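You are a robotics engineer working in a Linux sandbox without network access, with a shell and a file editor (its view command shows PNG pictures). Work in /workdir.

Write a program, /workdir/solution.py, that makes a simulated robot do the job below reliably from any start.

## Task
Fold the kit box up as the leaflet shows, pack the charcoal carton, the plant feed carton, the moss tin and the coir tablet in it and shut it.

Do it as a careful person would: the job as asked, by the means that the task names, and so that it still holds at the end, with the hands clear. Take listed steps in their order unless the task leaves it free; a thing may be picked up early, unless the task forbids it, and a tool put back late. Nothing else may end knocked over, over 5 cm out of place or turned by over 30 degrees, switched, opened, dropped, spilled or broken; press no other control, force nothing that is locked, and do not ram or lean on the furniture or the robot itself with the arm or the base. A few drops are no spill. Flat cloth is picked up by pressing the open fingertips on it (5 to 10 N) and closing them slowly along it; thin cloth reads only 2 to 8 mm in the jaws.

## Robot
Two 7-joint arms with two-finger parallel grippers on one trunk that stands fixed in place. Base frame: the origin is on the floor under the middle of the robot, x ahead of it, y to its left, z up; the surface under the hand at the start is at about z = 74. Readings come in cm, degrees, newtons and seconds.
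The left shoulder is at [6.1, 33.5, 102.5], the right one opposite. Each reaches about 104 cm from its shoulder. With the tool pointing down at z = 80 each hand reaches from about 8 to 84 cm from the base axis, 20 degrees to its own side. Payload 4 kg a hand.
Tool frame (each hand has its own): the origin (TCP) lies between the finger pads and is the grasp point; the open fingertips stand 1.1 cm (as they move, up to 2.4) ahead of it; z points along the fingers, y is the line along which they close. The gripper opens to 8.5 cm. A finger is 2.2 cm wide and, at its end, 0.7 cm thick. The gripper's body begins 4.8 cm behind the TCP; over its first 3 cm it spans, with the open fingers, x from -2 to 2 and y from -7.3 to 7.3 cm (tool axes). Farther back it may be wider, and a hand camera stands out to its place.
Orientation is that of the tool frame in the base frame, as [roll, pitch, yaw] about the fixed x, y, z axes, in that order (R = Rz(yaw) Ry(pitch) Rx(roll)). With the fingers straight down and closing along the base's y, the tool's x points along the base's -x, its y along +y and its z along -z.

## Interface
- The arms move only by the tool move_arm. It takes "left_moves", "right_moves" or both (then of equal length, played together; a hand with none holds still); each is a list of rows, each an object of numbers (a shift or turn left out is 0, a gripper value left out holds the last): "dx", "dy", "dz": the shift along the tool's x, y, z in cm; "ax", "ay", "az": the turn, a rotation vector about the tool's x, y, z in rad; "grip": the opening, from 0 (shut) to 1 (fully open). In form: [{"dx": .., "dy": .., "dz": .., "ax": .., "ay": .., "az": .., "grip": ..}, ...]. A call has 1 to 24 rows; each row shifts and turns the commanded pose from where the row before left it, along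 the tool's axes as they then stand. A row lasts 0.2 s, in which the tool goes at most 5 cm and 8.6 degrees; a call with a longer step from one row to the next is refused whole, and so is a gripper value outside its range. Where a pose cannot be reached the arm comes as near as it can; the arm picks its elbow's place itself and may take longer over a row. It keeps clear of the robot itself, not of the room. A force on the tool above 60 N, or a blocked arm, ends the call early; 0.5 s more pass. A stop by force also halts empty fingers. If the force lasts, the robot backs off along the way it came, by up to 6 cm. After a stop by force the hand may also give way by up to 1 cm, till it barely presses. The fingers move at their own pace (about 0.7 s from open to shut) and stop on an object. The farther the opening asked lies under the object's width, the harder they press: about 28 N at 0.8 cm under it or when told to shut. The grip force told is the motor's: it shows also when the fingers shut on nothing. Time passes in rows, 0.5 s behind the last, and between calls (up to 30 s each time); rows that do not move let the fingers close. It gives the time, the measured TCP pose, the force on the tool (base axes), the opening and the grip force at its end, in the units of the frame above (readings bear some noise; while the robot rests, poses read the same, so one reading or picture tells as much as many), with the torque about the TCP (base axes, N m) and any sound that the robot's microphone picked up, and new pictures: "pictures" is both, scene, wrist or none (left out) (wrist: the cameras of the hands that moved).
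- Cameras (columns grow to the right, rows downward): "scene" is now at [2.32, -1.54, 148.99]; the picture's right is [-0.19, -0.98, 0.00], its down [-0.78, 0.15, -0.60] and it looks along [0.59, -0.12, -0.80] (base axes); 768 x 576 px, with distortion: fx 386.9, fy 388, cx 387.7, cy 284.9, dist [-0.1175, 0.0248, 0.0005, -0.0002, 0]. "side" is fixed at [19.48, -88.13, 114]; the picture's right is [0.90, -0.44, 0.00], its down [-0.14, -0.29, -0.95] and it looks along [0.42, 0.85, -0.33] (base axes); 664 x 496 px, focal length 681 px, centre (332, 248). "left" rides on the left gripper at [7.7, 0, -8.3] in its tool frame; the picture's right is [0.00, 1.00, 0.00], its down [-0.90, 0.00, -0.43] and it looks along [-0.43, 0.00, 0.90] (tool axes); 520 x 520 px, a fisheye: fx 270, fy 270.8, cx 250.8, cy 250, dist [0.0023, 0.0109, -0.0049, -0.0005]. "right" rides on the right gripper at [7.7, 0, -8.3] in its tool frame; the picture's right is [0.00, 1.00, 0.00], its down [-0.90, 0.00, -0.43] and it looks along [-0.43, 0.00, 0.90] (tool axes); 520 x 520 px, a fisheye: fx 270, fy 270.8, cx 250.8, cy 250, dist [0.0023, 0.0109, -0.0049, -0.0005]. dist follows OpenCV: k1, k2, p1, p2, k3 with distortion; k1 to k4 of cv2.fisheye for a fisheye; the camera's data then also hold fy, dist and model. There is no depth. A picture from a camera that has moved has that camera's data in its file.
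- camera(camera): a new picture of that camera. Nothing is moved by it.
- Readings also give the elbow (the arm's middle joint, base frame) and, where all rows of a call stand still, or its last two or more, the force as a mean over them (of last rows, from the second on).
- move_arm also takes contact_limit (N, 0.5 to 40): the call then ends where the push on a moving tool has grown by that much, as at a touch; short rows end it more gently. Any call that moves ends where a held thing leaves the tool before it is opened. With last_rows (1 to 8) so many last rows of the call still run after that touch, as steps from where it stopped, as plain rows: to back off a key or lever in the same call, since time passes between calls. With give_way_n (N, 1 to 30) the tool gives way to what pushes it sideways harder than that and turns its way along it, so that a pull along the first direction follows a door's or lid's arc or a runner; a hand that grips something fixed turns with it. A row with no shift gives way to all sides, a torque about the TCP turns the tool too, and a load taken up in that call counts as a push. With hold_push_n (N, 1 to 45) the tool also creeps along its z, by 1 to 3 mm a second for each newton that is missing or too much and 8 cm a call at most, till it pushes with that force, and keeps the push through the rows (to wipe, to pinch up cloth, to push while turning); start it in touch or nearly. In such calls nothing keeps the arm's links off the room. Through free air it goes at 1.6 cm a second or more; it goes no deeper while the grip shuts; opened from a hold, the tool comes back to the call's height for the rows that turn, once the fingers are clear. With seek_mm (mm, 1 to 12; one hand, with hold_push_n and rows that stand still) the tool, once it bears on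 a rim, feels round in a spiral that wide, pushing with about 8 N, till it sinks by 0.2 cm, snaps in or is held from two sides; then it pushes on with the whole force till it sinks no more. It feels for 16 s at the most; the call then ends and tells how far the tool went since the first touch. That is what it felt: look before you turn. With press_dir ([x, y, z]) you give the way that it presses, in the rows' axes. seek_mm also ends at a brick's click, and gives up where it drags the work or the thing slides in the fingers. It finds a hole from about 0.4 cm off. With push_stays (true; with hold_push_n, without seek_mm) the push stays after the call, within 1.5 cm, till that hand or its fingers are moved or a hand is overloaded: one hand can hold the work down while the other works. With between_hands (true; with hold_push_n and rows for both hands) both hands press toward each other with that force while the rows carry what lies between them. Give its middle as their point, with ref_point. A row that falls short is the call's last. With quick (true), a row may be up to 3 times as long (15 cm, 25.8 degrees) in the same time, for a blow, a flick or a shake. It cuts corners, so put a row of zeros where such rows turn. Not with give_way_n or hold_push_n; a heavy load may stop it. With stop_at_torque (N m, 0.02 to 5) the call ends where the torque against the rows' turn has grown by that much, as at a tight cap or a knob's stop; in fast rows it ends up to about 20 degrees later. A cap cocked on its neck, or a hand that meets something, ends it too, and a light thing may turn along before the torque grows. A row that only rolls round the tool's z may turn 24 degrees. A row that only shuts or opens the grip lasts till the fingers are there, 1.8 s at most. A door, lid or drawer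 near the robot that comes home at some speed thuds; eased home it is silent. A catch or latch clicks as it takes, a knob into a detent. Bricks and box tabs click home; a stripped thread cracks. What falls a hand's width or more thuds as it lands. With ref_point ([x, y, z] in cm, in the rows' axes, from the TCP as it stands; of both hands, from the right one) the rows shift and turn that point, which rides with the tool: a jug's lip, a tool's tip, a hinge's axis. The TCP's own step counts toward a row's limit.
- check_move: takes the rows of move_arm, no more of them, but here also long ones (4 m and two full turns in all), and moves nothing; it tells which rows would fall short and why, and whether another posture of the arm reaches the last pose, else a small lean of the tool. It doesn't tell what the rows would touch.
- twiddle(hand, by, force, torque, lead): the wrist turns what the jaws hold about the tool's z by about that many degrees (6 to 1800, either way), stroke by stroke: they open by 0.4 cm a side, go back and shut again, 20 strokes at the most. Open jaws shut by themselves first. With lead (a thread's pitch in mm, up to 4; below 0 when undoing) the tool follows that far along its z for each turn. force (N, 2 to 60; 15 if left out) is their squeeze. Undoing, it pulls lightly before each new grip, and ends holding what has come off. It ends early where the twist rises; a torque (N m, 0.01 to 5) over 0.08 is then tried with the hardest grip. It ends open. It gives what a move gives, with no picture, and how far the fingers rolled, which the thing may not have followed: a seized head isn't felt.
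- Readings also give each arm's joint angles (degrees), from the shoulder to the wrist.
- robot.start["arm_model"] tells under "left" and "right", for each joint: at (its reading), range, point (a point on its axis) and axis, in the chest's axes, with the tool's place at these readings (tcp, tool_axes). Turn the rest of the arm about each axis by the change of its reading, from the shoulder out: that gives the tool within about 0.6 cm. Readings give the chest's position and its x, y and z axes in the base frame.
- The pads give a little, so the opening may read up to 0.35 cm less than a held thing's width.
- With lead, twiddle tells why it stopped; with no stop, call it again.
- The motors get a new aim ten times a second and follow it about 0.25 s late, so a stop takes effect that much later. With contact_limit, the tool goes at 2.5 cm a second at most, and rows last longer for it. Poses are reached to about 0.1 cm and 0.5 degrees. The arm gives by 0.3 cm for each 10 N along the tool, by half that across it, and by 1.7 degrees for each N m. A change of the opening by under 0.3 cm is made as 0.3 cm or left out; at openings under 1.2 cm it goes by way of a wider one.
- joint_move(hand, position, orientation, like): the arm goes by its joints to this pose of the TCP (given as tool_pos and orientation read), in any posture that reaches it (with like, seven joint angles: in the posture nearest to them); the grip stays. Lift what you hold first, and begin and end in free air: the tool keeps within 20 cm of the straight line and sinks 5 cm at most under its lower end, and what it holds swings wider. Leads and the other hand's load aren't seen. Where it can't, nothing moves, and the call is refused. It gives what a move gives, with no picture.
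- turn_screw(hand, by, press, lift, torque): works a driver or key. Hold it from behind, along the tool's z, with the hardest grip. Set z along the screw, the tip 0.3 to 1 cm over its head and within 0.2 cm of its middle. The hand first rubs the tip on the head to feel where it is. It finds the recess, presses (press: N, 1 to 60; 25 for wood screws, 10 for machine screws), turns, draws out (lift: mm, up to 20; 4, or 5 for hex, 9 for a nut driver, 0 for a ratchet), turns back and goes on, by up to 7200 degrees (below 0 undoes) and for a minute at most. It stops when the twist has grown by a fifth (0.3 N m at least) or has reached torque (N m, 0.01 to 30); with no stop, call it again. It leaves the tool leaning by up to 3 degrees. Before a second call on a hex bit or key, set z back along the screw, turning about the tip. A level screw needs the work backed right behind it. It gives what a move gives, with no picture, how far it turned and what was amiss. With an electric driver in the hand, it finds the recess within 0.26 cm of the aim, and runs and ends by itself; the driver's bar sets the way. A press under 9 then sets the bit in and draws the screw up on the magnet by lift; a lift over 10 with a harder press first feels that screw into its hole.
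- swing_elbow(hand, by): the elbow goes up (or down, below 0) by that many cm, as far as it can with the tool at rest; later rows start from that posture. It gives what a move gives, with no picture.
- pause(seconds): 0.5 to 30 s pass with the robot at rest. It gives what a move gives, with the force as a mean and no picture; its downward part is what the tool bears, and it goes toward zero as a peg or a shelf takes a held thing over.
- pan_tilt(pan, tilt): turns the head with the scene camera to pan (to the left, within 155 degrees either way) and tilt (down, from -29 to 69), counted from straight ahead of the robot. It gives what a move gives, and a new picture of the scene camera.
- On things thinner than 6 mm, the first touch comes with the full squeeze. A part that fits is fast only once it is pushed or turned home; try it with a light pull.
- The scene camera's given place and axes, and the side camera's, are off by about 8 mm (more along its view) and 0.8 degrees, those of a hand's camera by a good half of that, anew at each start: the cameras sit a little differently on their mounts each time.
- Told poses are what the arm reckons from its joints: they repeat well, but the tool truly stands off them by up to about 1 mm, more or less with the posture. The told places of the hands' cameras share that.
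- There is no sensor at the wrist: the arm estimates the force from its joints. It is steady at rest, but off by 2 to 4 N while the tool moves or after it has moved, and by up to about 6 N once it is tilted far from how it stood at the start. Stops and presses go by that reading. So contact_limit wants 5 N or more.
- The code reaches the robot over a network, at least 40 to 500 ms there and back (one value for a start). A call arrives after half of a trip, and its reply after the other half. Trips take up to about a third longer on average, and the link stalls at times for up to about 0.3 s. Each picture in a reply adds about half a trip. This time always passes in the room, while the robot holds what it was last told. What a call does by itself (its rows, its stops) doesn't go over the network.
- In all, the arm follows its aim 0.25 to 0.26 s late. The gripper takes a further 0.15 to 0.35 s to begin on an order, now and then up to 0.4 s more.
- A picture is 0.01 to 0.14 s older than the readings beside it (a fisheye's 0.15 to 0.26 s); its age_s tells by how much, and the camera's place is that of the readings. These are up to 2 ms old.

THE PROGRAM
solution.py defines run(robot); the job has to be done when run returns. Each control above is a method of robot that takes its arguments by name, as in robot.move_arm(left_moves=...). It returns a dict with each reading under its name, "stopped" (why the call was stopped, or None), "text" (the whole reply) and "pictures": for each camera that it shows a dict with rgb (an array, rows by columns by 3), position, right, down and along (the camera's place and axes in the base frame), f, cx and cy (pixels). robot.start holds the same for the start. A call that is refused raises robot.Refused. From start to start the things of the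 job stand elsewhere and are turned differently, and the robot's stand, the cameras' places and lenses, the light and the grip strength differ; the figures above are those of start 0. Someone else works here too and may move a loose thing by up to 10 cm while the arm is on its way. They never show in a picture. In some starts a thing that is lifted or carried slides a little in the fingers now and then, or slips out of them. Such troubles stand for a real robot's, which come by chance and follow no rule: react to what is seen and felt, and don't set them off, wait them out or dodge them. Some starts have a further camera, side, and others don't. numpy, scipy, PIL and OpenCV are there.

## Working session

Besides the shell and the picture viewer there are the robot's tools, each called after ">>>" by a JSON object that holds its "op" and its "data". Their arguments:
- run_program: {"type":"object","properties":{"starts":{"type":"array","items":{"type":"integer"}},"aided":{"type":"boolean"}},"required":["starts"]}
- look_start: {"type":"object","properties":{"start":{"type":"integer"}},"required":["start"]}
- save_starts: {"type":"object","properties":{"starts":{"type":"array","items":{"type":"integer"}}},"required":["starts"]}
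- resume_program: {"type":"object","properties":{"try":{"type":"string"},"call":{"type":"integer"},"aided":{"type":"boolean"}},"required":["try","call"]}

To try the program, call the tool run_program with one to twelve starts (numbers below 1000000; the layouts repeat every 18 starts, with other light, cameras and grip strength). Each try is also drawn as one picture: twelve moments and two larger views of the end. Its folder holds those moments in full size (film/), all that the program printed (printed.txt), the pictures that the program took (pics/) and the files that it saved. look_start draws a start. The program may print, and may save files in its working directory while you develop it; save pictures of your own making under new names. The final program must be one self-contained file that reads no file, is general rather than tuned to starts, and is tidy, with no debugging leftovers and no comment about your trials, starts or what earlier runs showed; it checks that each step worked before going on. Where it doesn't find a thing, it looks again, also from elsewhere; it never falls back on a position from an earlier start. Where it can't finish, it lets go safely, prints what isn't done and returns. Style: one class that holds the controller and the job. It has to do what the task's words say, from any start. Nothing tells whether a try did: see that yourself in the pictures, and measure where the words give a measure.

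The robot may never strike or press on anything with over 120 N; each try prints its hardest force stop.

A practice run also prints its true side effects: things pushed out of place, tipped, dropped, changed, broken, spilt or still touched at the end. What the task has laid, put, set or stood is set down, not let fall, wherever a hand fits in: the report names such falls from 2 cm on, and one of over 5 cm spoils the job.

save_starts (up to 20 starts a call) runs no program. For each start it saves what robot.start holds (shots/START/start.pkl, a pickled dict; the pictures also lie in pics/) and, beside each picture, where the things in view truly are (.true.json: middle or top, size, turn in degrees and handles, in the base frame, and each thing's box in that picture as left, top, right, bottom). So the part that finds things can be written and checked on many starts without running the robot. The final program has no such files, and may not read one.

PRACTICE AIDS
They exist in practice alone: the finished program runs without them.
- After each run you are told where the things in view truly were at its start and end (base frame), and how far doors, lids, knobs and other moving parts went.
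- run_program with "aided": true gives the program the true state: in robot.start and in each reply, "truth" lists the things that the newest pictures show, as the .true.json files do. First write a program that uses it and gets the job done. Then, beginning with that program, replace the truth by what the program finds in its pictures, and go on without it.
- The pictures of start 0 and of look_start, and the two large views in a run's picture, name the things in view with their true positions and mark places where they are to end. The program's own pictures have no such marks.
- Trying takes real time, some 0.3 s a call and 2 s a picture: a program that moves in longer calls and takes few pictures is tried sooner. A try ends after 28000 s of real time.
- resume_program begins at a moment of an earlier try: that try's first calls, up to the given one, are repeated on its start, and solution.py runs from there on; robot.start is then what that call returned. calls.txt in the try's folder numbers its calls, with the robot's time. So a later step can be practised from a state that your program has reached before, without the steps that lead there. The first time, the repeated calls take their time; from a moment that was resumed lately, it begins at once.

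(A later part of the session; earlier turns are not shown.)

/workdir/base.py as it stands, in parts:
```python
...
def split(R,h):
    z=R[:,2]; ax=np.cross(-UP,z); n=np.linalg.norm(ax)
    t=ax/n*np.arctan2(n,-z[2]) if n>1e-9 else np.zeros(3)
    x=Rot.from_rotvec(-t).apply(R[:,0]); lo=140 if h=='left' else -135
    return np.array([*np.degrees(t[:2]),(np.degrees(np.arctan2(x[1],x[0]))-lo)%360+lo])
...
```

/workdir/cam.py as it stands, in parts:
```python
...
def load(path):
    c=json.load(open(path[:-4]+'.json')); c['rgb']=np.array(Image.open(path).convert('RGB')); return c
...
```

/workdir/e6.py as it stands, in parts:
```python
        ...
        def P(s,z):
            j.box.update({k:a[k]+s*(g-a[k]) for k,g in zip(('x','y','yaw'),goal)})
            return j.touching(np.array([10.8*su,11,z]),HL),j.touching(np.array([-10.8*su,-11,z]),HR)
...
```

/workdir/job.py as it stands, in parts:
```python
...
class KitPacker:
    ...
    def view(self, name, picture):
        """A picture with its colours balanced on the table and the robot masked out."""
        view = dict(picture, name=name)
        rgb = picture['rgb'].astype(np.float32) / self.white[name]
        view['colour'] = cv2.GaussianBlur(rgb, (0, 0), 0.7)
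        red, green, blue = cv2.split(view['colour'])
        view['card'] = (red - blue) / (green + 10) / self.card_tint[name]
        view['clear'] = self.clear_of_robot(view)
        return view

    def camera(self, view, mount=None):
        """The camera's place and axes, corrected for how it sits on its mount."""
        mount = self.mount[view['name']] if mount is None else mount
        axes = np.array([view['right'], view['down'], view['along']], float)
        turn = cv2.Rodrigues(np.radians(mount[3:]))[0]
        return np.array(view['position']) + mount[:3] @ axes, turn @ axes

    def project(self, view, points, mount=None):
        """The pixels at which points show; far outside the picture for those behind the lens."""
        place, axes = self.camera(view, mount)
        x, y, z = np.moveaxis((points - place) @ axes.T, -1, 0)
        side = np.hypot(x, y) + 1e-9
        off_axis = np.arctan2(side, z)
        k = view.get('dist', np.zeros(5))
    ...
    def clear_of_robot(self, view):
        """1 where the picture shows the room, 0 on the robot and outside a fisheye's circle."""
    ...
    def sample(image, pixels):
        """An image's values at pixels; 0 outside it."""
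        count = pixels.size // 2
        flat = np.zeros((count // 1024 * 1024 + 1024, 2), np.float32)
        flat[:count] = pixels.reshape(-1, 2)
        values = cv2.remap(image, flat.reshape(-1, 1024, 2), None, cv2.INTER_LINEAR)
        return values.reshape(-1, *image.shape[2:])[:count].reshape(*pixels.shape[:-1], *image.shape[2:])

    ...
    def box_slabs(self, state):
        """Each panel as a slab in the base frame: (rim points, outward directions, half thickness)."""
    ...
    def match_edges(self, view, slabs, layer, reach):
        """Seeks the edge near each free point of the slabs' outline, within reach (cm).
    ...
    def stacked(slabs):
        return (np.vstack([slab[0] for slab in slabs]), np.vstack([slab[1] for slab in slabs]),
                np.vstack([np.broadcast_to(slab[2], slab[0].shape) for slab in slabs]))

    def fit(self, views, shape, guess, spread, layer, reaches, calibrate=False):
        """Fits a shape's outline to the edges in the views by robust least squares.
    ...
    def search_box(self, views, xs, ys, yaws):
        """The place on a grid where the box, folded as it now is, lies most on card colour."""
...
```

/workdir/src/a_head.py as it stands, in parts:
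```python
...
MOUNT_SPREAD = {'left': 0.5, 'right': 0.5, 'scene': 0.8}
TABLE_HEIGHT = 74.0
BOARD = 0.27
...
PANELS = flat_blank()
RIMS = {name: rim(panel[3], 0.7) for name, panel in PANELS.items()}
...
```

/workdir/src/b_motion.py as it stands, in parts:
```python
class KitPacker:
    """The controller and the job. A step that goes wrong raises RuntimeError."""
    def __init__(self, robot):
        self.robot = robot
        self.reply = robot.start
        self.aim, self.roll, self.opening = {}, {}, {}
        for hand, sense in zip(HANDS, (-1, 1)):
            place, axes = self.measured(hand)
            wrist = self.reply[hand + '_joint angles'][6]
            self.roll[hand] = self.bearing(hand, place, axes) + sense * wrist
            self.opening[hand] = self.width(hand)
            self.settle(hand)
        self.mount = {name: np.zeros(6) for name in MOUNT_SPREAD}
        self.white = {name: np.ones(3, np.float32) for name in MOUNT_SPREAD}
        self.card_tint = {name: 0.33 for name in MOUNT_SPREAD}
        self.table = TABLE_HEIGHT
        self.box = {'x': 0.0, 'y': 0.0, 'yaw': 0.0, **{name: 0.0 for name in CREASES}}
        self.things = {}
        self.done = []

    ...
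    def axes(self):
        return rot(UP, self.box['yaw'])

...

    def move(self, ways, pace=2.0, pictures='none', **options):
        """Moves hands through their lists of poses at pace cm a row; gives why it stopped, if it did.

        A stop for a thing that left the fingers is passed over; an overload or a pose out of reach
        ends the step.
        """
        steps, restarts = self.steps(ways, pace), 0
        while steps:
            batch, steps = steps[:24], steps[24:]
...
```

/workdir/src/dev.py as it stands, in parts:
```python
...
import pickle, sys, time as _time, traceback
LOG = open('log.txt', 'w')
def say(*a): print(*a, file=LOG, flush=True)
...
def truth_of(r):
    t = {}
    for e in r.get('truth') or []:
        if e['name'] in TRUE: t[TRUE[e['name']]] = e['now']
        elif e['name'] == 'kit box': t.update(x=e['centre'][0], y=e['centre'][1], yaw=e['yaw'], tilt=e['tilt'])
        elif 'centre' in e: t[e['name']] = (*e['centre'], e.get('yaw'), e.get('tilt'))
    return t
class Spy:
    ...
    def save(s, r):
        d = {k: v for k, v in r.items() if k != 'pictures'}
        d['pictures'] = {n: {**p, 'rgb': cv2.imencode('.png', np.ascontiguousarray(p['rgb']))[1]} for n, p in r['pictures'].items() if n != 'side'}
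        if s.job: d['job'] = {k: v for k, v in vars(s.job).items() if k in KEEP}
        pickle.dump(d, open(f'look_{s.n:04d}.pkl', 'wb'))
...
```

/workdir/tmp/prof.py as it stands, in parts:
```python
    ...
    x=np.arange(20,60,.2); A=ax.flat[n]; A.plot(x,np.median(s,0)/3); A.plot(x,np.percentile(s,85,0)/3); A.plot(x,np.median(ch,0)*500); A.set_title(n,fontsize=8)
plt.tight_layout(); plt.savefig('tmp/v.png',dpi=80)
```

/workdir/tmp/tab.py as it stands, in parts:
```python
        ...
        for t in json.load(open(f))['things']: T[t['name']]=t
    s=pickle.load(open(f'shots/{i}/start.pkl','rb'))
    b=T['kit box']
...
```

>>> {"op": "run_program", "data": {"starts": [33,34,29,26], "aided": true}}

```text
start 33: the program ran to its end; ended at 33 s after 16 calls; force stops 0; side effects: none; picture: runs/029_start33/film.png
truly, at the start (base frame, cm): kit box middle [50.7, 20.0, 74.1], turned 41.0 degrees; charcoal carton middle [65.9, -18.5, 75.0], turned -12.0 degrees; kit box inside top [50.6, 20.1, 74.3], turned 41.0 degrees; plant feed carton middle [64.8, -2.3, 75.0], turned 97.0 degrees; moss tin middle [51.9, -6.1, 75.0], turned 68.0 degrees; coir tablet middle [43.9, -12.7, 74.9], turned 28.0 degrees; kit box back wall middle [43.3, 28.4, 74.1], turned to -0.0 degrees (shut 90.0, open 0.0); kit box right side middle [58.8, 27.0, 74.1], turned to -0.0 degrees (shut 90.0, open 0.0); kit box left side middle [42.6, 12.9, 74.1], turned to 0.0 degrees (shut 90.0, open 0.0); kit box front wall middle [58.1, 11.5, 74.1], turned to -0.0 degrees (shut 90.0, open 0.0); kit box right back ear middle [51.4, 35.4, 74.1], turned to 0.0 degrees (shut 90.0, open 0.0); kit box left back ear middle [35.3, 21.3, 74.1], turned to 0.0 degrees (shut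 90.0, open 0.0); kit box wall top middle [60.0, 9.3, 74.1], turned to -0.0 degrees (shut 90.0, open 0.0); kit box right front ear middle [66.2, 18.5, 74.1], turned to -0.0 degrees (shut 90.0, open 0.0); kit box left front ear middle [50.0, 4.4, 74.1], turned to -0.0 degrees (shut 90.0, open 0.0); kit box inner wall middle [61.9, 7.2, 74.1], turned to -0.0 degrees (shut 90.0, open 0.0)
truly, at the end (base frame, cm): kit box middle [51.4, 29.5, 74.2], turned 1.0 degrees; charcoal carton middle [65.9, -18.5, 75.0], turned -12.0 degrees; kit box inside top [51.4, 29.7, 74.3], turned 1.0 degrees; plant feed carton middle [64.8, -2.3, 75.0], turned 97.0 degrees; moss tin middle [51.9, -6.1, 75.0], turned 68.0 degrees; coir tablet middle [43.9, -12.7, 74.9], turned 28.0 degrees; kit box left front ear middle [40.9, 18.0, 74.2], turned to 0.0 degrees (shut 90.0, open 0.0); kit box wall top middle [51.7, 15.4, 74.2], turned to -0.0 degrees (shut 90.0, open 0.0); kit box left lid wing middle [41.2, 51.6, 74.2], turned to 0.0 degrees (shut 90.0, open 0.0); kit box front wall middle [51.6, 18.3, 74.2], turned to 0.0 degrees (shut 90.0, open 0.0); kit box inner wall middle [51.8, 12.6, 74.2], turned to -0.0 degrees (shut 90.0, open 0.0); kit box left back ear middle [40.4, 40.5, 74.2], turned to 0.2 degrees (shut 90.0, open 0.0); kit box lid middle [50.9, 51.5, 74.1], turned to 0.0 degrees (shut 90.0, open 0.0); kit box back wall middle [51.1, 40.8, 74.2], turned to -0.0 degrees (shut 90.0, open 0.0); kit box left side middle [40.7, 29.3, 74.2], turned to -0.0 degrees (shut 90.0, open 0.0); kit box lid flap middle [50.6, 61.7, 74.2], turned to 0.0 degrees (shut 90.0, open 0.0)
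truly, parts that move: kit box back wall turns from 90 (shut) to 0 (open) degrees: -0 at the start, -0 to -0 on the way, -0 at the end; kit box right side turns from 90 (shut) to 0 (open) degrees: -0 at the start, -0 to -0 on the way, 0 at the end; kit box left side turns from 90 (shut) to 0 (open) degrees: 0 at the start, 0 to 0 on the way, -0 at the end; kit box front wall turns from 90 (shut) to 0 (open) degrees: -0 at the start, -0 to 0.1 on the way, 0 at the end; kit box right back ear turns from 90 (shut) to 0 (open) degrees: 0 at the start, 0 to 0 on the way, 0 at the end; kit box left back ear turns from 90 (shut) to 0 (open) degrees: 0 at the start, 0 to 0.2 on the way, 0.2 at the end; kit box wall top turns from 90 (shut) to 0 (open) degrees: -0 at the start, -0 to -0 on the way, -0 at the end; kit box right front ear turns from 90 (shut) to 0 (open) degrees: -0 at the start, -0 to -0 on the way, -0 at the end

start 34: the program ran to its end; ended at 33 s after 16 calls; force stops 0; side effects: none; picture: runs/029_start34/film.png
truly, at the start (base frame, cm): kit box middle [55.4, 25.1, 74.1], turned 39.0 degrees; charcoal carton middle [64.8, -8.3, 75.0], turned 76.0 degrees; kit box inside top [55.3, 25.2, 74.3], turned 39.0 degrees; plant feed carton middle [62.1, -1.1, 75.0], turned 170.0 degrees; moss tin middle [49.9, -12.1, 75.0], turned -48.0 degrees; coir tablet middle [44.2, 7.4, 74.9], turned -162.0 degrees; kit box back wall middle [48.4, 33.9, 74.1], turned to -0.0 degrees (shut 90.0, open 0.0); kit box right back ear middle [56.7, 40.5, 74.1], turned to 0.0 degrees (shut 90.0, open 0.0); kit box left back ear middle [40.0, 27.2, 74.1], turned to 0.0 degrees (shut 90.0, open 0.0); kit box right side middle [63.7, 31.8, 74.1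], turned to -0.0 degrees (shut 90.0, open 0.0); kit box left side middle [47.0, 18.4, 74.1], turned to 0.0 degrees (shut 90.0, open 0.0); kit box lid middle [41.7, 42.2, 74.1], turned to -0.0 degrees (shut 90.0, open 0.0); kit box right lid wing middle [49.0, 48.5, 74.1], turned to 0.0 degrees (shut 90.0, open 0.0); kit box left lid wing middle [33.9, 36.4, 74.1], turned to 0.0 degrees (shut 90.0, open 0.0); kit box front wall middle [62.4, 16.3, 74.1], turned to -0.0 degrees (shut 90.0, open 0.0); kit box left front ear middle [54.0, 9.6, 74.1], turned to -0.0 degrees (shut 90.0, open 0.0)
truly, at the end (base frame, cm): kit box middle [56.3, 34.4, 74.2], turned 1.0 degrees; charcoal carton middle [64.8, -8.3, 75.0], turned 76.0 degrees; kit box inside top [56.3, 34.6, 74.3], turned 1.0 degrees; plant feed carton middle [62.1, -1.1, 75.0], turned 170.0 degrees; moss tin middle [49.9, -12.1, 75.0], turned -48.0 degrees; coir tablet middle [44.2, 7.4, 74.9], turned -162.0 degrees; kit box left front ear middle [45.8, 23.0, 74.1], turned to 0.0 degrees (shut 90.0, open 0.0); kit box left lid wing middle [46.2, 56.5, 74.2], turned to 0.0 degrees (shut 90.0, open 0.0); kit box left back ear middle [45.4, 45.4, 74.2], turned to 0.1 degrees (shut 90.0, open 0.0); kit box lid middle [55.8, 56.3, 74.1], turned to 0.0 degrees (shut 90.0, open 0.0); kit box back wall middle [56.1, 45.6, 74.2], turned to -0.0 degrees (shut 90.0, open 0.0); kit box inner wall middle [56.7, 17.5, 74.2], turned to -0.0 degrees (shut 90.0, open 0.0); kit box wall top middle [56.6, 20.3, 74.2], turned to -0.0 degrees (shut 90.0, open 0.0); kit box front wall middle [56.5, 23.2, 74.2], turned to 0.0 degrees (shut 90.0, open 0.0); kit box lid flap middle [55.6, 66.6, 74.1], turned to 0.0 degrees (shut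 90.0, open 0.0); kit box right lid wing middle [65.5, 56.9, 74.2], turned to 0.0 degrees (shut 90.0, open 0.0)
truly, parts that move: kit box back wall turns from 90 (shut) to 0 (open) degrees: -0 at the start, -0 to -0 on the way, -0 at the end; kit box right back ear turns from 90 (shut) to 0 (open) degrees: 0 at the start, 0 to 0 on the way, -0 at the end; kit box left back ear turns from 90 (shut) to 0 (open) degrees: 0 at the start, 0 to 0.1 on the way, 0.1 at the end; kit box right side turns from 90 (shut) to 0 (open) degrees: -0 at the start, -0 to -0 on the way, -0 at the end; kit box left side turns from 90 (shut) to 0 (open) degrees: 0 at the start, 0 to 0 on the way, -0 at the end; kit box lid turns from 90 (shut) to 0 (open) degrees: -0 at the start, -0 to -0 on the way, 0 at the end; kit box right lid wing turns from 90 (shut) to 0 (open) degrees: 0 at the start, 0 to 0 on the way, 0 at the end; kit box left lid wing turns from 90 (shut) to 0 (open) degrees: 0 at the start, 0 to 0 on the way, 0 at the end

start 29: the program ran to its end; ended at 30 s after 16 calls; force stops 0; side effects: none; picture: runs/029_start29/film.png
truly, at the start (base frame, cm): kit box middle [50.9, 7.3, 74.1], turned -28.0 degrees; charcoal carton middle [47.6, -20.0, 75.0], turned -13.0 degrees; kit box inside top [51.0, 7.4, 74.3], turned -28.0 degrees; plant feed carton middle [62.6, -26.7, 75.0], turned -90.0 degrees; moss tin middle [49.8, -27.7, 75.0], turned 14.0 degrees; coir tablet middle [66.6, -15.8, 74.9], turned 121.0 degrees; kit box left side middle [41.5, 12.3, 74.1], turned to -0.0 degrees (shut 90.0, open 0.0); kit box front wall middle [45.6, -2.6, 74.1], turned to -0.0 degrees (shut 90.0, open 0.0); kit box left front ear middle [36.2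, 2.4, 74.1], turned to -0.0 degrees (shut 90.0, open 0.0); kit box wall top middle [44.3, -5.2, 74.1], turned to -0.0 degrees (shut 90.0, open 0.0); kit box inner wall middle [42.9, -7.7, 74.1], turned to -0.0 degrees (shut 90.0, open 0.0); kit box right side middle [60.4, 2.3, 74.1], turned to -0.0 degrees (shut 90.0, open 0.0); kit box back wall middle [56.2, 17.2, 74.1], turned to -0.0 degrees (shut 90.0, open 0.0); kit box left back ear middle [46.7, 22.2, 74.1], turned to 0.0 degrees (shut 90.0, open 0.0); kit box right front ear middle [55.1, -7.7, 74.1], turned to -0.0 degrees (shut 90.0, open 0.0); kit box right back ear middle [65.6, 12.1, 74.1], turned to 0.0 degrees (shut 90.0, open 0.0)
truly, at the end (base frame, cm): kit box middle [51.9, 16.8, 74.2], turned 0.0 degrees; charcoal carton middle [47.6, -20.0, 75.0], turned -13.0 degrees; kit box inside top [51.9, 17.0, 74.3], turned 0.0 degrees; plant feed carton middle [62.6, -26.7, 75.0], turned -90.0 degrees; moss tin middle [49.8, -27.7, 75.0], turned 14.0 degrees; coir tablet middle [66.6, -15.8, 74.9], turned 121.0 degrees; kit box left front ear middle [41.1, 5.6, 74.2], turned to 0.1 degrees (shut 90.0, open 0.0); kit box wall top middle [51.8, 2.7, 74.2], turned to -0.0 degrees (shut 90.0, open 0.0); kit box front wall middle [51.8, 5.6, 74.2], turned to 0.0 degrees (shut 90.0, open 0.0); kit box left lid wing middle [42.4, 39.1, 74.2], turned to 0.0 degrees (shut 90.0, open 0.0); kit box inner wall middle [51.7, -0.2, 74.2], turned to -0.0 degrees (shut 90.0, open 0.0); kit box left back ear middle [41.3, 28.0, 74.2], turned to 0.0 degrees (shut 90.0, open 0.0); kit box lid middle [52.1, 38.7, 74.2], turned to 0.0 degrees (shut 90.0, open 0.0); kit box back wall middle [52.0, 28.0, 74.2], turned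 to -0.0 degrees (shut 90.0, open 0.0); kit box left side middle [41.2, 16.9, 74.2], turned to -0.0 degrees (shut 90.0, open 0.0); kit box lid flap middle [52.2, 48.9, 74.2], turned to 0.0 degrees (shut 90.0, open 0.0)
truly, parts that move: kit box left side turns from 90 (shut) to 0 (open) degrees: -0 at the start, -0 to -0 on the way, -0 at the end; kit box front wall turns from 90 (shut) to 0 (open) degrees: -0 at the start, -0 to -0 on the way, 0 at the end; kit box left front ear turns from 90 (shut) to 0 (open) degrees: -0 at the start, -0 to 0.1 on the way, 0.1 at the end; kit box wall top turns from 90 (shut) to 0 (open) degrees: -0 at the start, -0 to -0 on the way, -0 at the end; kit box inner wall turns from 90 (shut) to 0 (open) degrees: -0 at the start, -0 to -0 on the way, -0 at the end; kit box right side turns from 90 (shut) to 0 (open) degrees: -0 at the start, -0 to -0 on the way, -0 at the end; kit box back wall turns from 90 (shut) to 0 (open) degrees: -0 at the start, -0 to -0 on the way, -0 at the end; kit box left back ear turns from 90 (shut) to 0 (open) degrees: 0 at the start, -0.1 to 0 on the way, 0 at the end

start 26: the program ran to its end; ended at 34 s after 16 calls; force stops 0; side effects: none; picture: runs/029_start26/film.png
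truly, at the start (base frame, cm): kit box middle [57.3, 3.0, 74.1], turned -24.0 degrees; charcoal carton middle [66.0, -18.9, 75.0], turned -90.0 degrees; kit box inside top [57.4, 3.2, 74.3], turned -24.0 degrees; plant feed carton middle [74.2, -13.3, 75.0], turned -171.0 degrees; moss tin middle [73.0, -24.6, 75.0], turned -87.0 degrees; coir tablet middle [78.1, 0.6, 74.9], turned 73.0 degrees; kit box left side middle [47.5, 7.4, 74.1], turned to -0.0 degrees (shut 90.0, open 0.0); kit box inner wall middle [50.4, -12.5, 74.1], turned to -0.0 degrees (shut 90.0, open 0.0); kit box left back ear middle [52.1, 17.6, 74.1], turned to 0.0 degrees (shut 90.0, open 0.0); kit box left front ear middle [42.9, -2.9, 74.1], turned to -0.0 degrees (shut 90.0, open 0.0); kit box wall top middle [51.5, -9.9, 74.1], turned to -0.0 degrees (shut 90.0, open 0.0); kit box front wall middle [52.7, -7.2, 74.1], turned to -0.0 degrees (shut 90.0, open 0.0); kit box right front ear middle [62.5, -11.6, 74.1], turned to -0.0 degrees (shut 90.0, open 0.0); kit box back wall middle [61.9, 13.3, 74.1], turned to -0.0 degrees (shut 90.0, open 0.0); kit box left lid wing middle [57.5, 27.3, 74.1], turned to 0.0 degrees (shut 90.0, open 0.0); kit box right side middle [67.1, -1.4, 74.1], turned to -0.0 degrees (shut 90.0, open 0.0)
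truly, at the end (base frame, cm): kit box middle [58.1, 12.0, 74.2], turned -1.0 degrees; charcoal carton middle [66.0, -18.9, 75.0], turned -90.0 degrees; kit box inside top [58.1, 12.2, 74.3], turned -1.0 degrees; plant feed carton middle [74.2, -13.3, 75.0], turned -171.0 degrees; moss tin middle [73.0, -24.6, 75.0], turned -87.0 degrees; coir tablet middle [78.1, 0.6, 74.9], turned 73.0 degrees; kit box left front ear middle [47.1, 1.0, 74.2], turned to 0.1 degrees (shut 90.0, open 0.0); kit box wall top middle [57.8, -2.1, 74.2], turned to -0.0 degrees (shut 90.0, open 0.0); kit box front wall middle [57.8, 0.8, 74.2], turned to 0.0 degrees (shut 90.0, open 0.0); kit box left lid wing middle [48.9, 34.5, 74.2], turned to 0.0 degrees (shut 90.0, open 0.0); kit box inner wall middle [57.7, -4.9, 74.2], turned to -0.0 degrees (shut 90.0, open 0.0); kit box left back ear middle [47.6, 23.5, 74.1], turned to 0.0 degrees (shut 90.0, open 0.0); kit box lid middle [58.6, 34.0, 74.2], turned to 0.0 degrees (shut 90.0, open 0.0); kit box back wall middle [58.3, 23.3, 74.2], turned to -0.0 degrees (shut 90.0, open 0.0); kit box left side middle [47.4, 12.3, 74.1], turned to 0.0 degrees (shut 90.0, open 0.0); kit box right front ear middle [68.5, 0.6, 74.2], turned to 0.0 degrees (shut 90.0, open 0.0)
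truly, parts that move: kit box left side turns from 90 (shut) to 0 (open) degrees: -0 at the start, -0 to -0 on the way, 0 at the end; kit box inner wall turns from 90 (shut) to 0 (open) degrees: -0 at the start, -0 to -0 on the way, -0 at the end; kit box left back ear turns from 90 (shut) to 0 (open) degrees: 0 at the start, 0 to 0 on the way, 0 at the end; kit box left front ear turns from 90 (shut) to 0 (open) degrees: -0 at the start, -0 to 0.1 on the way, 0.1 at the end; kit box wall top turns from 90 (shut) to 0 (open) degrees: -0 at the start, -0 to -0 on the way, -0 at the end; kit box front wall turns from 90 (shut) to 0 (open) degrees: -0 at the start, -0 to -0 on the way, 0 at the end; kit box right front ear turns from 90 (shut) to 0 (open) degrees: -0 at the start, -0 to -0 on the way, 0 at the end; kit box back wall turns from 90 (shut) to 0 (open) degrees: -0 at the start, -0 to -0 on the way, -0 at the end
```

```bash
cd /workdir; cut -c1-190 runs/029_start33/log.txt; for s in 34 29 26; do grep -E "true|wanted" runs/029_start$s/log.txt; done; ls runs/029_start33; du -sh runs; df -h /workdir | tail -1
```

```text
#1 3s run:575<<module>:74 L[3.94,18.53,19.51] w0.0 e0.07 j6=58 Fl[-2,2,0] R[-18.33,-21.17,19.57] w0.0 e0.05 j6=71 Fr[0,0,0]
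      true (50.70,20.00,41.0) 
#2 4s photograph:291<run:576 L[3.94,18.5,19.55] w0.0 e0.05 j6=58 Fl[-2,2,0] R[-18.34,-21.16,19.56] w0.0 e0.04 j6=71 Fr[0,2,0]
      true (50.70,20.00,41.0) 
#3 7s run:575<<module>:74 L[-4.5,17.87,19.55] w0.0 e0.08 j6=56 Fl[3,0,-1] R[-19.0,-12.71,19.53] w0.0 e0.08 j6=67 Fr[2,-1,1]
      true (50.70,20.00,41.0) 
#4 8s photograph:291<run:576 L[-4.48,17.88,19.55] w0.0 e0.08 j6=56 Fl[3,0,-1] R[-18.99,-12.71,19.51] w0.0 e0.09 j6=67 Fr[2,0,0]
      true (50.70,20.00,41.0) 
#5 10s M:586<run:587 L[10.83,10.95,8.12] w0.0 e0.09 j6=34 Fl[0,4,1] R[-10.79,-11.02,8.34] w0.0 e0.05 j6=64 Fr[0,2,2]
      true (50.70,20.00,41.0) 
#6 12s M:586<run:587 L[10.88,11.01,0.22] w0.0 e0.44 j6=20 Fl[-1,1,10] R[-10.78,-10.98,0.32] w0.0 e0.42 j6=55 Fr[-4,0,10]
      true (50.70,20.00,41.0) 
#7 16s M:586<run:588 L[10.77,11.19,0.22] w0.0 e0.48 j6=53 Fl[-4,2,8] R[-10.37,-11.17,0.32] w0.0 e0.61 j6=16 Fr[3,-3,9]
      true (52.20,24.50,8.0) 
#8 17s M:586<run:588 L[10.79,11.07,4.3] w0.0 e0.14 j6=57 Fl[1,2,-1] R[-10.8,-11.05,4.18] w0.0 e0.13 j6=22 Fr[-1,1,0]
      true (52.10,24.50,8.0) 
#9 19s run:589<<module>:74 L[-6.19,16.01,19.68] w0.0 e0.23 j6=61 Fl[-1,2,-1] R[-6.06,-14.1,19.4] w0.0 e0.21 j6=79 Fr[1,1,0]
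      true (52.10,24.50,8.0) 
#10 20s photograph:291<run:590 L[-6.08,15.92,19.68] w0.0 e0.16 j6=61 Fl[-2,3,-1] R[-6.05,-14.05,19.49] w0.0 e0.12 j6=79 Fr[1,1,0]
      true (52.10,24.50,8.0) 
wanted [52.7 25.   0. ]
#11 22s M:586<run:587 L[10.82,11.02,8.27] w0.0 e0.09 j6=56 Fl[-2,1,0] R[-10.77,-11.03,8.25] w0.0 e0.05 j6=33 Fr[-1,1,2]
      true (52.10,24.50,8.0) 
#12 23s M:586<run:587 L[10.77,11.03,0.19] w0.0 e0.41 j6=47 Fl[-2,1,9] R[-10.84,-10.99,0.32] w0.0 e0.42 j6=24 Fr[-3,-2,12]
      true (52.10,24.50,8.0) 
#13 27s M:586<run:588 L[10.85,10.75,0.2] w0.0 e0.48 j6=55 Fl[-1,-1,7] R[-10.63,-11.15,0.32] w0.0 e0.48 j6=20 Fr[0,-4,8]
      true (51.50,29.50,1.0) 
#14 28s M:586<run:588 L[10.72,11.0,4.26] w0.0 e0.11 j6=59 Fl[-1,0,0] R[-10.92,-11.03,4.33] w0.0 e0.12 j6=25 Fr[0,2,0]
      true (51.40,29.50,1.0) 
#15 31s run:589<<module>:74 L[-5.94,15.92,19.66] w0.0 e0.12 j6=61 Fl[-2,1,-2] R[-6.05,-14.01,19.57] w0.0 e0.05 j6=84 Fr[1,1,-1]
      true (51.40,29.50,1.0) 
#16 32s photograph:291<run:590 L[-6.06,15.99,19.66] w0.0 e0.10 j6=61 Fl[0,2,-2] R[-6.05,-14.01,19.57] w0.0 e0.05 j6=84 Fr[1,1,0]
      true (51.40,29.50,1.0) 
wanted [51.1 30.5  0. ]
      true (55.40,25.10,39.0) 
      true (55.40,25.10,39.0) 
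      true (55.40,25.10,39.0) 
      true (55.40,25.10,39.0) 
      true (55.40,25.10,39.0) 
      true (55.40,25.10,39.0) 
      true (57.00,29.40,8.0) 
      true (56.90,29.40,8.0) 
      true (56.90,29.40,8.0) 
      true (56.90,29.40,8.0) 
wanted [57.4 30.1  0. ]
      true (56.90,29.40,8.0) 
      true (57.00,29.40,8.0) 
      true (56.30,34.40,1.0) 
      true (56.30,34.40,1.0) 
      true (56.30,34.40,1.0) 
      true (56.30,34.40,1.0) 
wanted [55.9 35.4  0. ]
      true (50.90,7.30,-28.0) 
      true (50.90,7.30,-28.0) 
      true (50.90,7.30,-28.0) 
      true (50.90,7.30,-28.0) 
      true (50.90,7.30,-28.0) 
      true (50.90,7.30,-28.0) 
      true (52.80,11.50,-5.0) 
      true (52.70,11.50,-5.0) 
      true (52.70,11.50,-5.0) 
      true (52.70,11.50,-5.0) 
wanted [52.9 12.3  0. ]
      true (52.70,11.50,-5.0) 
      true (52.70,11.50,-5.0) 
      true (52.00,16.70,0.0) 
      true (51.90,16.80,0.0) 
      true (51.90,16.80,0.0) 
      true (51.90,16.80,0.0) 
wanted [51.7 17.5  0. ]
      true (57.30,3.00,-24.0) 
      true (57.30,3.00,-24.0) 
      true (57.30,3.00,-24.0) 
      true (57.30,3.00,-24.0) 
      true (57.30,3.00,-24.0) 
      true (57.30,3.00,-24.0) 
      true (59.00,6.90,-5.0) 
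      true (58.90,6.90,-5.0) 
      true (58.90,6.90,-5.0) 
      true (58.90,6.90,-5.0) 
wanted [59.3  8.   0. ]
      true (58.90,6.90,-5.0) 
      true (58.90,7.00,-5.0) 
      true (58.20,12.00,-1.0) 
      true (58.10,12.00,-1.0) 
      true (58.10,12.00,-1.0) 
      true (58.10,12.00,-1.0) 
wanted [57.9 12.9  0. ]
calls.txt
film
film.png
log.txt
look_0000.pkl
look_0002.pkl
look_0004.pkl
look_0010.pkl
look_0016.pkl
pics
printed.txt
solution.py
637M	runs
/dev/vda        252G  2.1G   80G   3% /
```

```bash
cd /workdir && python3 - <<'EOF'
import re
p='src/c_vision.py'; s=open(p).read()
s=s.replace("""        view = dict(picture, name=name)
        rgb = picture['rgb'].astype(np.float32) / self.white[name]
        view['colour'] = cv2.GaussianBlur(rgb, (0, 0), 0.7)
        red, green, blue = cv2.split(view['colour'])
        view['card'] = (red - blue) / (green + 10) / self.card_tint[name]
        view['clear'] = self.clear_of_robot(view)
        return view
""","""        view = dict(picture, name=name)
        view['clear'] = self.clear_of_robot(view)
        colour = cv2.GaussianBlur(picture['rgb'].astype(np.float32), (0, 0), 0.7)
        view['colour'] = colour / self.white_of(view, colour)
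        red, green, blue = cv2.split(view['colour'])
        view['card'] = (red - blue) / (green + 10) / CARD_TINT
        return view

    def white_of(self, view, colour):
        \"\"\"A camera's colour cast: the tint of the least warm part of the work area, taken once.\"\"\"
        if view['name'] not in self.white:
            area = np.stack(np.meshgrid(np.arange(45, 66), np.arange(-22, 50), [self.table]), -1)
            pixels = self.project(view, area.reshape(-1, 3))
            seen = self.sample(colour, pixels)[self.sample(view['clear'], pixels) > 0.99]
            seen = seen[(seen.min(1) > 40) & (seen.max(1) < 250)]
            if len(seen) < 100:
                return np.float32(1)
            tints = (seen / seen[:, 1:2])[np.argsort(seen[:, 0] / seen[:, 2])]
            self.white[view['name']] = np.median(tints[len(tints) // 20:len(tints) // 3], axis=0)
        return self.white[view['name']]
""")
open(p,'w').write(s)
p='src/b_motion.py'; s=open(p).read()
s=s.replace("""        self.white = {name: np.ones(3, np.float32) for name in MOUNT_SPREAD}
        self.card_tint = {name: 0.33 for name in MOUNT_SPREAD}
""","        self.white = {}\n")
open(p,'w').write(s)
p='src/a_head.py'; s=open(p).read()
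s=s.replace("TABLE_HEIGHT = 74.0","CARD_TINT = 0.31\nTABLE_HEIGHT = 74.0")
open(p,'w').write(s)
EOF
cat > tmp/voff.py <<'EOF'
import sys,json,pickle,time,glob,os,re,numpy as np,cv2
from PIL import Image
os.chdir('/workdir'); os.system('cat src/[a-z]_*.py > job.py')
exec(open('job.py').read())
_d=open('src/dev.py').read().replace("open('log.txt', 'w')","sys.stdout"); exec(_d)
class FR:
    def __init__(s,r): s.start=r
def loadlook(f):
    r=pickle.load(open(f,'rb'))
    for p in r['pictures'].values():
        if p['rgb'].ndim<3: p['rgb']=cv2.imdecode(p['rgb'],1)
    return r
def shot(i):
    r=pickle.load(open(f'shots/{i}/start.pkl','rb')); T={}
    for n in ('scene','left','right','side'):
        for t in json.load(open(f'shots/{i}/pics/000_{n}.true.json'))['things']: T[t['name']]=t
    r['truth']=list(T.values()); return r
def views_of(j,r):
    j.reply=r; return [j.view(n,p) for n,p in r['pictures'].items() if n in j.mount]
def overlay(j,v,slabs,layer='card',reach=0.4,scale=1):
    im=np.clip(v['colour'],0,255).astype(np.uint8).copy(); im[v['clear']<0.5]//=3; im[v['clear']<0.5,2]+=50
    im=cv2.resize(im,None,fx=scale,fy=scale,interpolation=cv2.INTER_CUBIC)
    idx,face,n,e,ok=j.match_edges(v,slabs,layer,reach); P,_,h=j.stacked(slabs); px=j.project(v,P[idx]+face*h[idx])
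    for p,q,o in zip(px,e,ok):
        cv2.circle(im,tuple(int(a) for a in np.round((p+.5)*scale-.5)),1,(255,0,0) if o else (0,0,255),-1)
        if o: im[int(np.clip(round((q[1]+.5)*scale-.5),0,im.shape[0]-1)),int(np.clip(round((q[0]+.5)*scale-.5),0,im.shape[1]-1))]=(0,255,0)
    return im
def sheet(ims,k=3,name='tmp/v.png',size=None):
    if size: ims=[cv2.resize(a,(int(a.shape[1]*size/a.shape[0]),size),interpolation=cv2.INTER_AREA) for a in ims]
    h=max(a.shape[0] for a in ims); w=max(a.shape[1] for a in ims); o=np.zeros((h*((len(ims)+k-1)//k),w*min(k,len(ims)),3),np.uint8)
    for i,a in enumerate(ims): o[h*(i//k):h*(i//k)+a.shape[0],w*(i%k):w*(i%k)+a.shape[1]]=a
    Image.fromarray(o).save(name)
POSE={'x':3,'y':3,'yaw':8}
EOF
cat > tmp/t1.py <<'EOF'
exec(open('/workdir/tmp/voff.py').read())
for i in range(18):
    r=shot(i); j=KitPacker(FR(r)); t0=time.time(); vs=views_of(j,r); t=truth_of(r)
    b=j.search_box(vs,np.arange(35,80,3.),np.arange(-25,52,3.),np.arange(-90,91,10)); t1=time.time()
    j.box=b; b2=j.search_box(vs,b['x']+np.arange(-3,3.1),b['y']+np.arange(-3,3.1),b['yaw']+np.arange(-9,10,3))
    f,sup=j.fit(vs,j.box_slabs,b2,POSE,'card',(2,1.5,1,0.6,0.4,0.4),calibrate=True)
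    e=lambda b:np.round([b[k]-t[k] for k in ('x','y','yaw')],2)
    print(i,e(b),e(b2),e(f),sup.tolist(),round(t1-t0,1),round(time.time()-t1,1),np.round(j.white['left'],2))
    if i==15: sheet([overlay(j,v,j.box_slabs(f)) for v in vs])
EOF
python3 tmp/t1.py
```

```text
0 [ 0.7  1.  -2. ] [-0.3  0.   1. ] [ 0.03 -0.05  0.05] [[208, 222], [93, 93], [212, 228]] 0.3 0.1 [1.05 1.   0.9 ]
1 [ 0.7 -1.3  5. ] [-0.3 -0.3  2. ] [-0.03 -0.58 -0.1 ] [[208, 222], [123, 123], [175, 193]] 0.3 0.1 [1.01 1.   1.  ]
2 [ 0.8  0.6 -3. ] [-0.2  0.6  0. ] [-0.14 -0.04  0.38] [[142, 149], [118, 120], [203, 218]] 0.3 0.1 [1.04 1.   0.95]
3 [ 0.4 -1.9 -3. ] [ 0.4 -0.9  0. ] [ 0.03 -0.26  0.55] [[187, 204], [104, 119], [169, 212]] 0.3 0.1 [1.03 1.   0.92]
4 [ 1.5 -2.   3. ] [0.5 0.  0. ] [ 0.38 -0.15  0.28] [[198, 217], [118, 128], [189, 209]] 0.3 0.1 [1.08 1.   0.85]
5 [0.4 1.2 0. ] [0.4 0.2 0. ] [0.07 0.05 0.02] [[189, 216], [101, 110], [189, 207]] 0.3 0.1 [1.04 1.   0.94]
6 [-1.1  0.8 -3. ] [-0.1 -0.2  0. ] [-0.41 -0.37  0.42] [[206, 223], [142, 151], [208, 228]] 0.3 0.1 [1.02 1.   0.98]
7 [ 0.5 -2.   0. ] [-0.5 -1.   0. ] [ 0.29 -0.33 -0.57] [[208, 220], [126, 128], [208, 224]] 0.3 0.1 [1.04 1.   0.9 ]
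8 [-1.3 -1.   4. ] [-0.3  0.   1. ] [-0.27 -0.27  0.02] [[183, 193], [183, 191], [174, 188]] 0.3 0.1 [1.   1.   0.99]
9 [-1.  -0.9  0. ] [0.  0.1 0. ] [-0.04 -0.06  0.1 ] [[207, 219], [177, 185], [215, 231]] 0.3 0.1 [1.09 1.   0.89]
10 [1.6 0.3 6. ] [0.6 0.3 0. ] [ 0.06 -0.24  0.46] [[211, 222], [124, 130], [185, 197]] 0.3 0.1 [1.07 1.   0.91]
11 [-0.9  0.7 -2. ] [1.1 0.7 1. ] [-0.08 -0.26 -0.04] [[156, 168], [133, 136], [156, 165]] 0.3 0.1 [1.03 1.   0.91]
12 [-0.1 -1.   4. ] [-0.1  0.   1. ] [-0.03  0.12 -0.02] [[170, 184], [98, 99], [121, 127]] 0.3 0.1 [1.09 1.   0.91]
13 [1.5 1.3 3. ] [0.5 0.3 0. ] [ 0.41  0.28 -0.42] [[202, 214], [152, 157], [174, 199]] 0.3 0.1 [1.08 1.   0.92]
14 [-1.3  0.2 -9. ] [-0.3 -0.8  0. ] [-0.36 -0.02 -0.15] [[189, 196], [170, 179], [150, 159]] 0.3 0.1 [1.06 1.   0.92]
15 [-0.7  0.1 -1. ] [0.3 0.1 2. ] [ 0.25 -0.21  0.06] [[199, 222], [137, 146], [207, 225]] 0.3 0.1 [1.06 1.   0.91]
16 [0.6 0.9 1. ] [0.6 0.9 1. ] [ 0.07  0.11 -0.08] [[207, 218], [119, 119], [208, 226]] 0.3 0.1 [1.04 1.   0.95]
17 [ 0.9 -1.1  2. ] [-0.1 -0.1  2. ] [ 0.03 -0.38  0.28] [[209, 222], [126, 131], [179, 229]] 0.3 0.1 [1.02 1.   0.94]
```

```bash
cd /workdir && cat > tmp/t2.py <<'EOF'
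exec(open('/workdir/tmp/voff.py').read())
for s in (33,34,29,26):
    L=[loadlook(f) for f in sorted(glob.glob(f'runs/029_start{s}/look_*.pkl'))]
    j=KitPacker(FR(L[0])); t=truth_of(L[0]); vs=sum((views_of(j,r) for r in L[:3]),[])
    j.box.update({k:t[k]+0.5 for k in POSE})
    f,sup=j.fit(vs,j.box_slabs,j.box,POSE,'card',(2,1.5,1,0.6,0.4,0.4,.4),calibrate=True)
    e=lambda b,t:np.round([b[k]-t[k] for k in ('x','y','yaw')],2)
    print(s,e(f,t),sup.tolist(),{k:np.round(v,2).tolist() for k,v in j.mount.items()})
    for v in vs: print('  ',v['name'],e(j.fit([v],j.box_slabs,f,POSE,'card',(.6,.4,.4))[0],f),end='')
    print()
    for r in L[3:]:
        t=truth_of(r); w=views_of(j,r); g={**j.box,**{k:t[k] for k in POSE}}
        g2=j.fit(w,j.box_slabs,g,POSE,'card',(1,.6,.4,.4))[0]
        print('   later',e(g2,t),[(v['name'],e(j.fit([v],j.box_slabs,g,POSE,'card',(1,.6,.4,.4))[0],g2).tolist()) for v in w])
    if s==29:
        j.box=g2; S=24
        us,vv=np.meshgrid(np.arange(-16,16,1/S),np.arange(-23,37,1/S),indexing='ij')
        P=np.stack([us,vv,0*us+0.27],-1)@j.axes().T+[g2['x'],g2['y'],74]
        im=np.zeros(us.shape+(3,))
        for v in w:
            if v['name']!='scene':
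                a=j.sample(v['colour'],j.project(v,P)); m=(vv>3) if v['name']=='left' else (vv<=3); im[m]=a[m]
        im=np.clip(im,0,255).astype(np.uint8)
        for n,p in PANELS.items():
            for (u,v_) in RIMS[n][0][:,:2]: cv2.circle(im,(int(round((v_+23)*S)),int(round((u+16)*S))),1,(255,0,0),-1)
        Image.fromarray(im).save('tmp/v.png')
EOF
python3 tmp/t2.py
```

```text
33 [-0.17 -0.    0.31] [[211, 224], [119, 119], [203, 228], [210, 224], [76, 81], [141, 159], [186, 194], [145, 161], [146, 160]] {'left': [-0.21, -0.31, -0.4, -0.29, -0.09, 0.49], 'right': [0.2, 0.3, -0.24, -0.21, -0.57, -0.3], 'scene': [0.12, 1.11, 0.29, -0.7, -0.17, -0.04]}
   scene [ 0.   -0.    0.01]   right [-0.01  0.01 -0.09]   left [ 0.01 -0.02 -0.06]   scene [ 0.   -0.   -0.01]   right [ 0.04 -0.09  0.14]   left [-0.04  0.02 -0.05]   scene [-0.  0.  0.]   right [ 0.1  -0.1   0.09]   left [0.   0.03 0.08]
   later [-0.1  -0.06 -0.1 ] [('scene', [0.0, 0.0, -0.17]), ('right', [0.04, -0.07, -0.02]), ('left', [-0.05, 0.02, -0.02])]
   later [-0.14  0.    0.41] [('scene', [0.01, -0.01, -0.15]), ('right', [0.01, -0.13, -0.03]), ('left', [-0.01, 0.03, 0.05])]
34 [ 0.1  -0.01 -0.25] [[215, 223], [109, 110], [200, 216], [214, 223], [76, 76], [142, 159], [208, 217], [144, 151], [147, 165]] {'left': [-0.48, 0.39, -0.39, 0.28, 0.03, -0.28], 'right': [0.39, 0.22, 0.65, -0.24, -0.02, 0.58], 'scene': [0.28, -0.35, -1.22, -0.46, -0.28, -0.37]}
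   scene [-0.   -0.    0.02]   right [-0.02  0.02 -0.  ]   left [ 0.   -0.    0.01]   scene [ 0.  0. -0.]   right [ 0.01 -0.07  0.17]   left [-0.03  0.02 -0.03]   scene [-0.  0.  0.]   right [ 0.06 -0.06  0.02]   left [0.   0.02 0.03]
   later [ 0.22 -0.01 -0.36] [('scene', [0.03, -0.02, -0.13]), ('right', [-0.02, -0.06, 0.02]), ('left', [0.02, 0.03, 0.09])]
   later [ 0.16 -0.08  0.2 ] [('scene', [0.05, 0.04, -0.12]), ('right', [-0.05, -0.05, -0.04]), ('left', [0.03, -0.0, 0.11])]
29 [-0.11 -0.03  0.02] [[170, 189], [91, 97], [168, 191], [201, 217], [103, 108], [122, 142], [179, 199], [123, 125], [203, 222]] {'left': [0.54, 0.48, 0.4, 0.23, 0.07, 0.04], 'right': [0.31, -0.32, -0.44, 0.15, -0.11, 0.06], 'scene': [0.13, -0.32, -1.2, -0.41, 0.5, -0.83]}
   scene [ 0.01 -0.   -0.02]   right [-0.    0.02  0.07]   left [-0.04 -0.05 -0.04]   scene [-0.  0.  0.]   right [ 0.04  0.06 -0.03]   left [0.02 0.04 0.  ]   scene [-0.    0.    0.03]   right [ 0.01  0.01 -0.01]   left [-0.01 -0.04  0.05]
   later [-0.09 -0.02  0.34] [('scene', [0.03, 0.0, 0.13]), ('right', [-0.02, 0.03, -0.05]), ('left', [0.01, -0.01, 0.02])]
   later [-0.11 -0.05 -0.37] [('scene', [0.01, -0.02, 0.11]), ('right', [-0.01, 0.04, -0.08]), ('left', [0.01, -0.02, 0.02])]
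26 [-0.   -0.02 -0.09] [[169, 177], [183, 192], [153, 166], [207, 217], [81, 81], [119, 139], [192, 202], [130, 130], [211, 229]] {'left': [-0.19, 0.2, 0.98, -0.02, 0.09, 0.52], 'right': [0.31, -0.04, -0.47, -0.08, 0.85, 0.31], 'scene': [-0.65, 0.86, -1.88, 0.11, -0.41, -0.7]}
   scene [ 0.01 -0.01  0.  ]   right [-0.01 -0.   -0.03]   left [-0.02 -0.07  0.06]   scene [0.   0.   0.03]   right [-0.   -0.04 -0.14]   left [ 0.01  0.07 -0.02]   scene [ 0.   -0.    0.02]   right [-0.01 -0.02 -0.09]   left [0.02 0.01 0.02]
   later [ 0.06  0.01 -0.05] [('scene', [-0.01, 0.0, 0.04]), ('right', [-0.0, -0.07, -0.1]), ('left', [0.0, 0.01, 0.02])]
   later [ 0.03 -0.01 -0.23] [('scene', [0.01, 0.01, 0.05]), ('right', [0.02, -0.12, -0.1]), ('left', [-0.01, 0.03, 0.01])]
```

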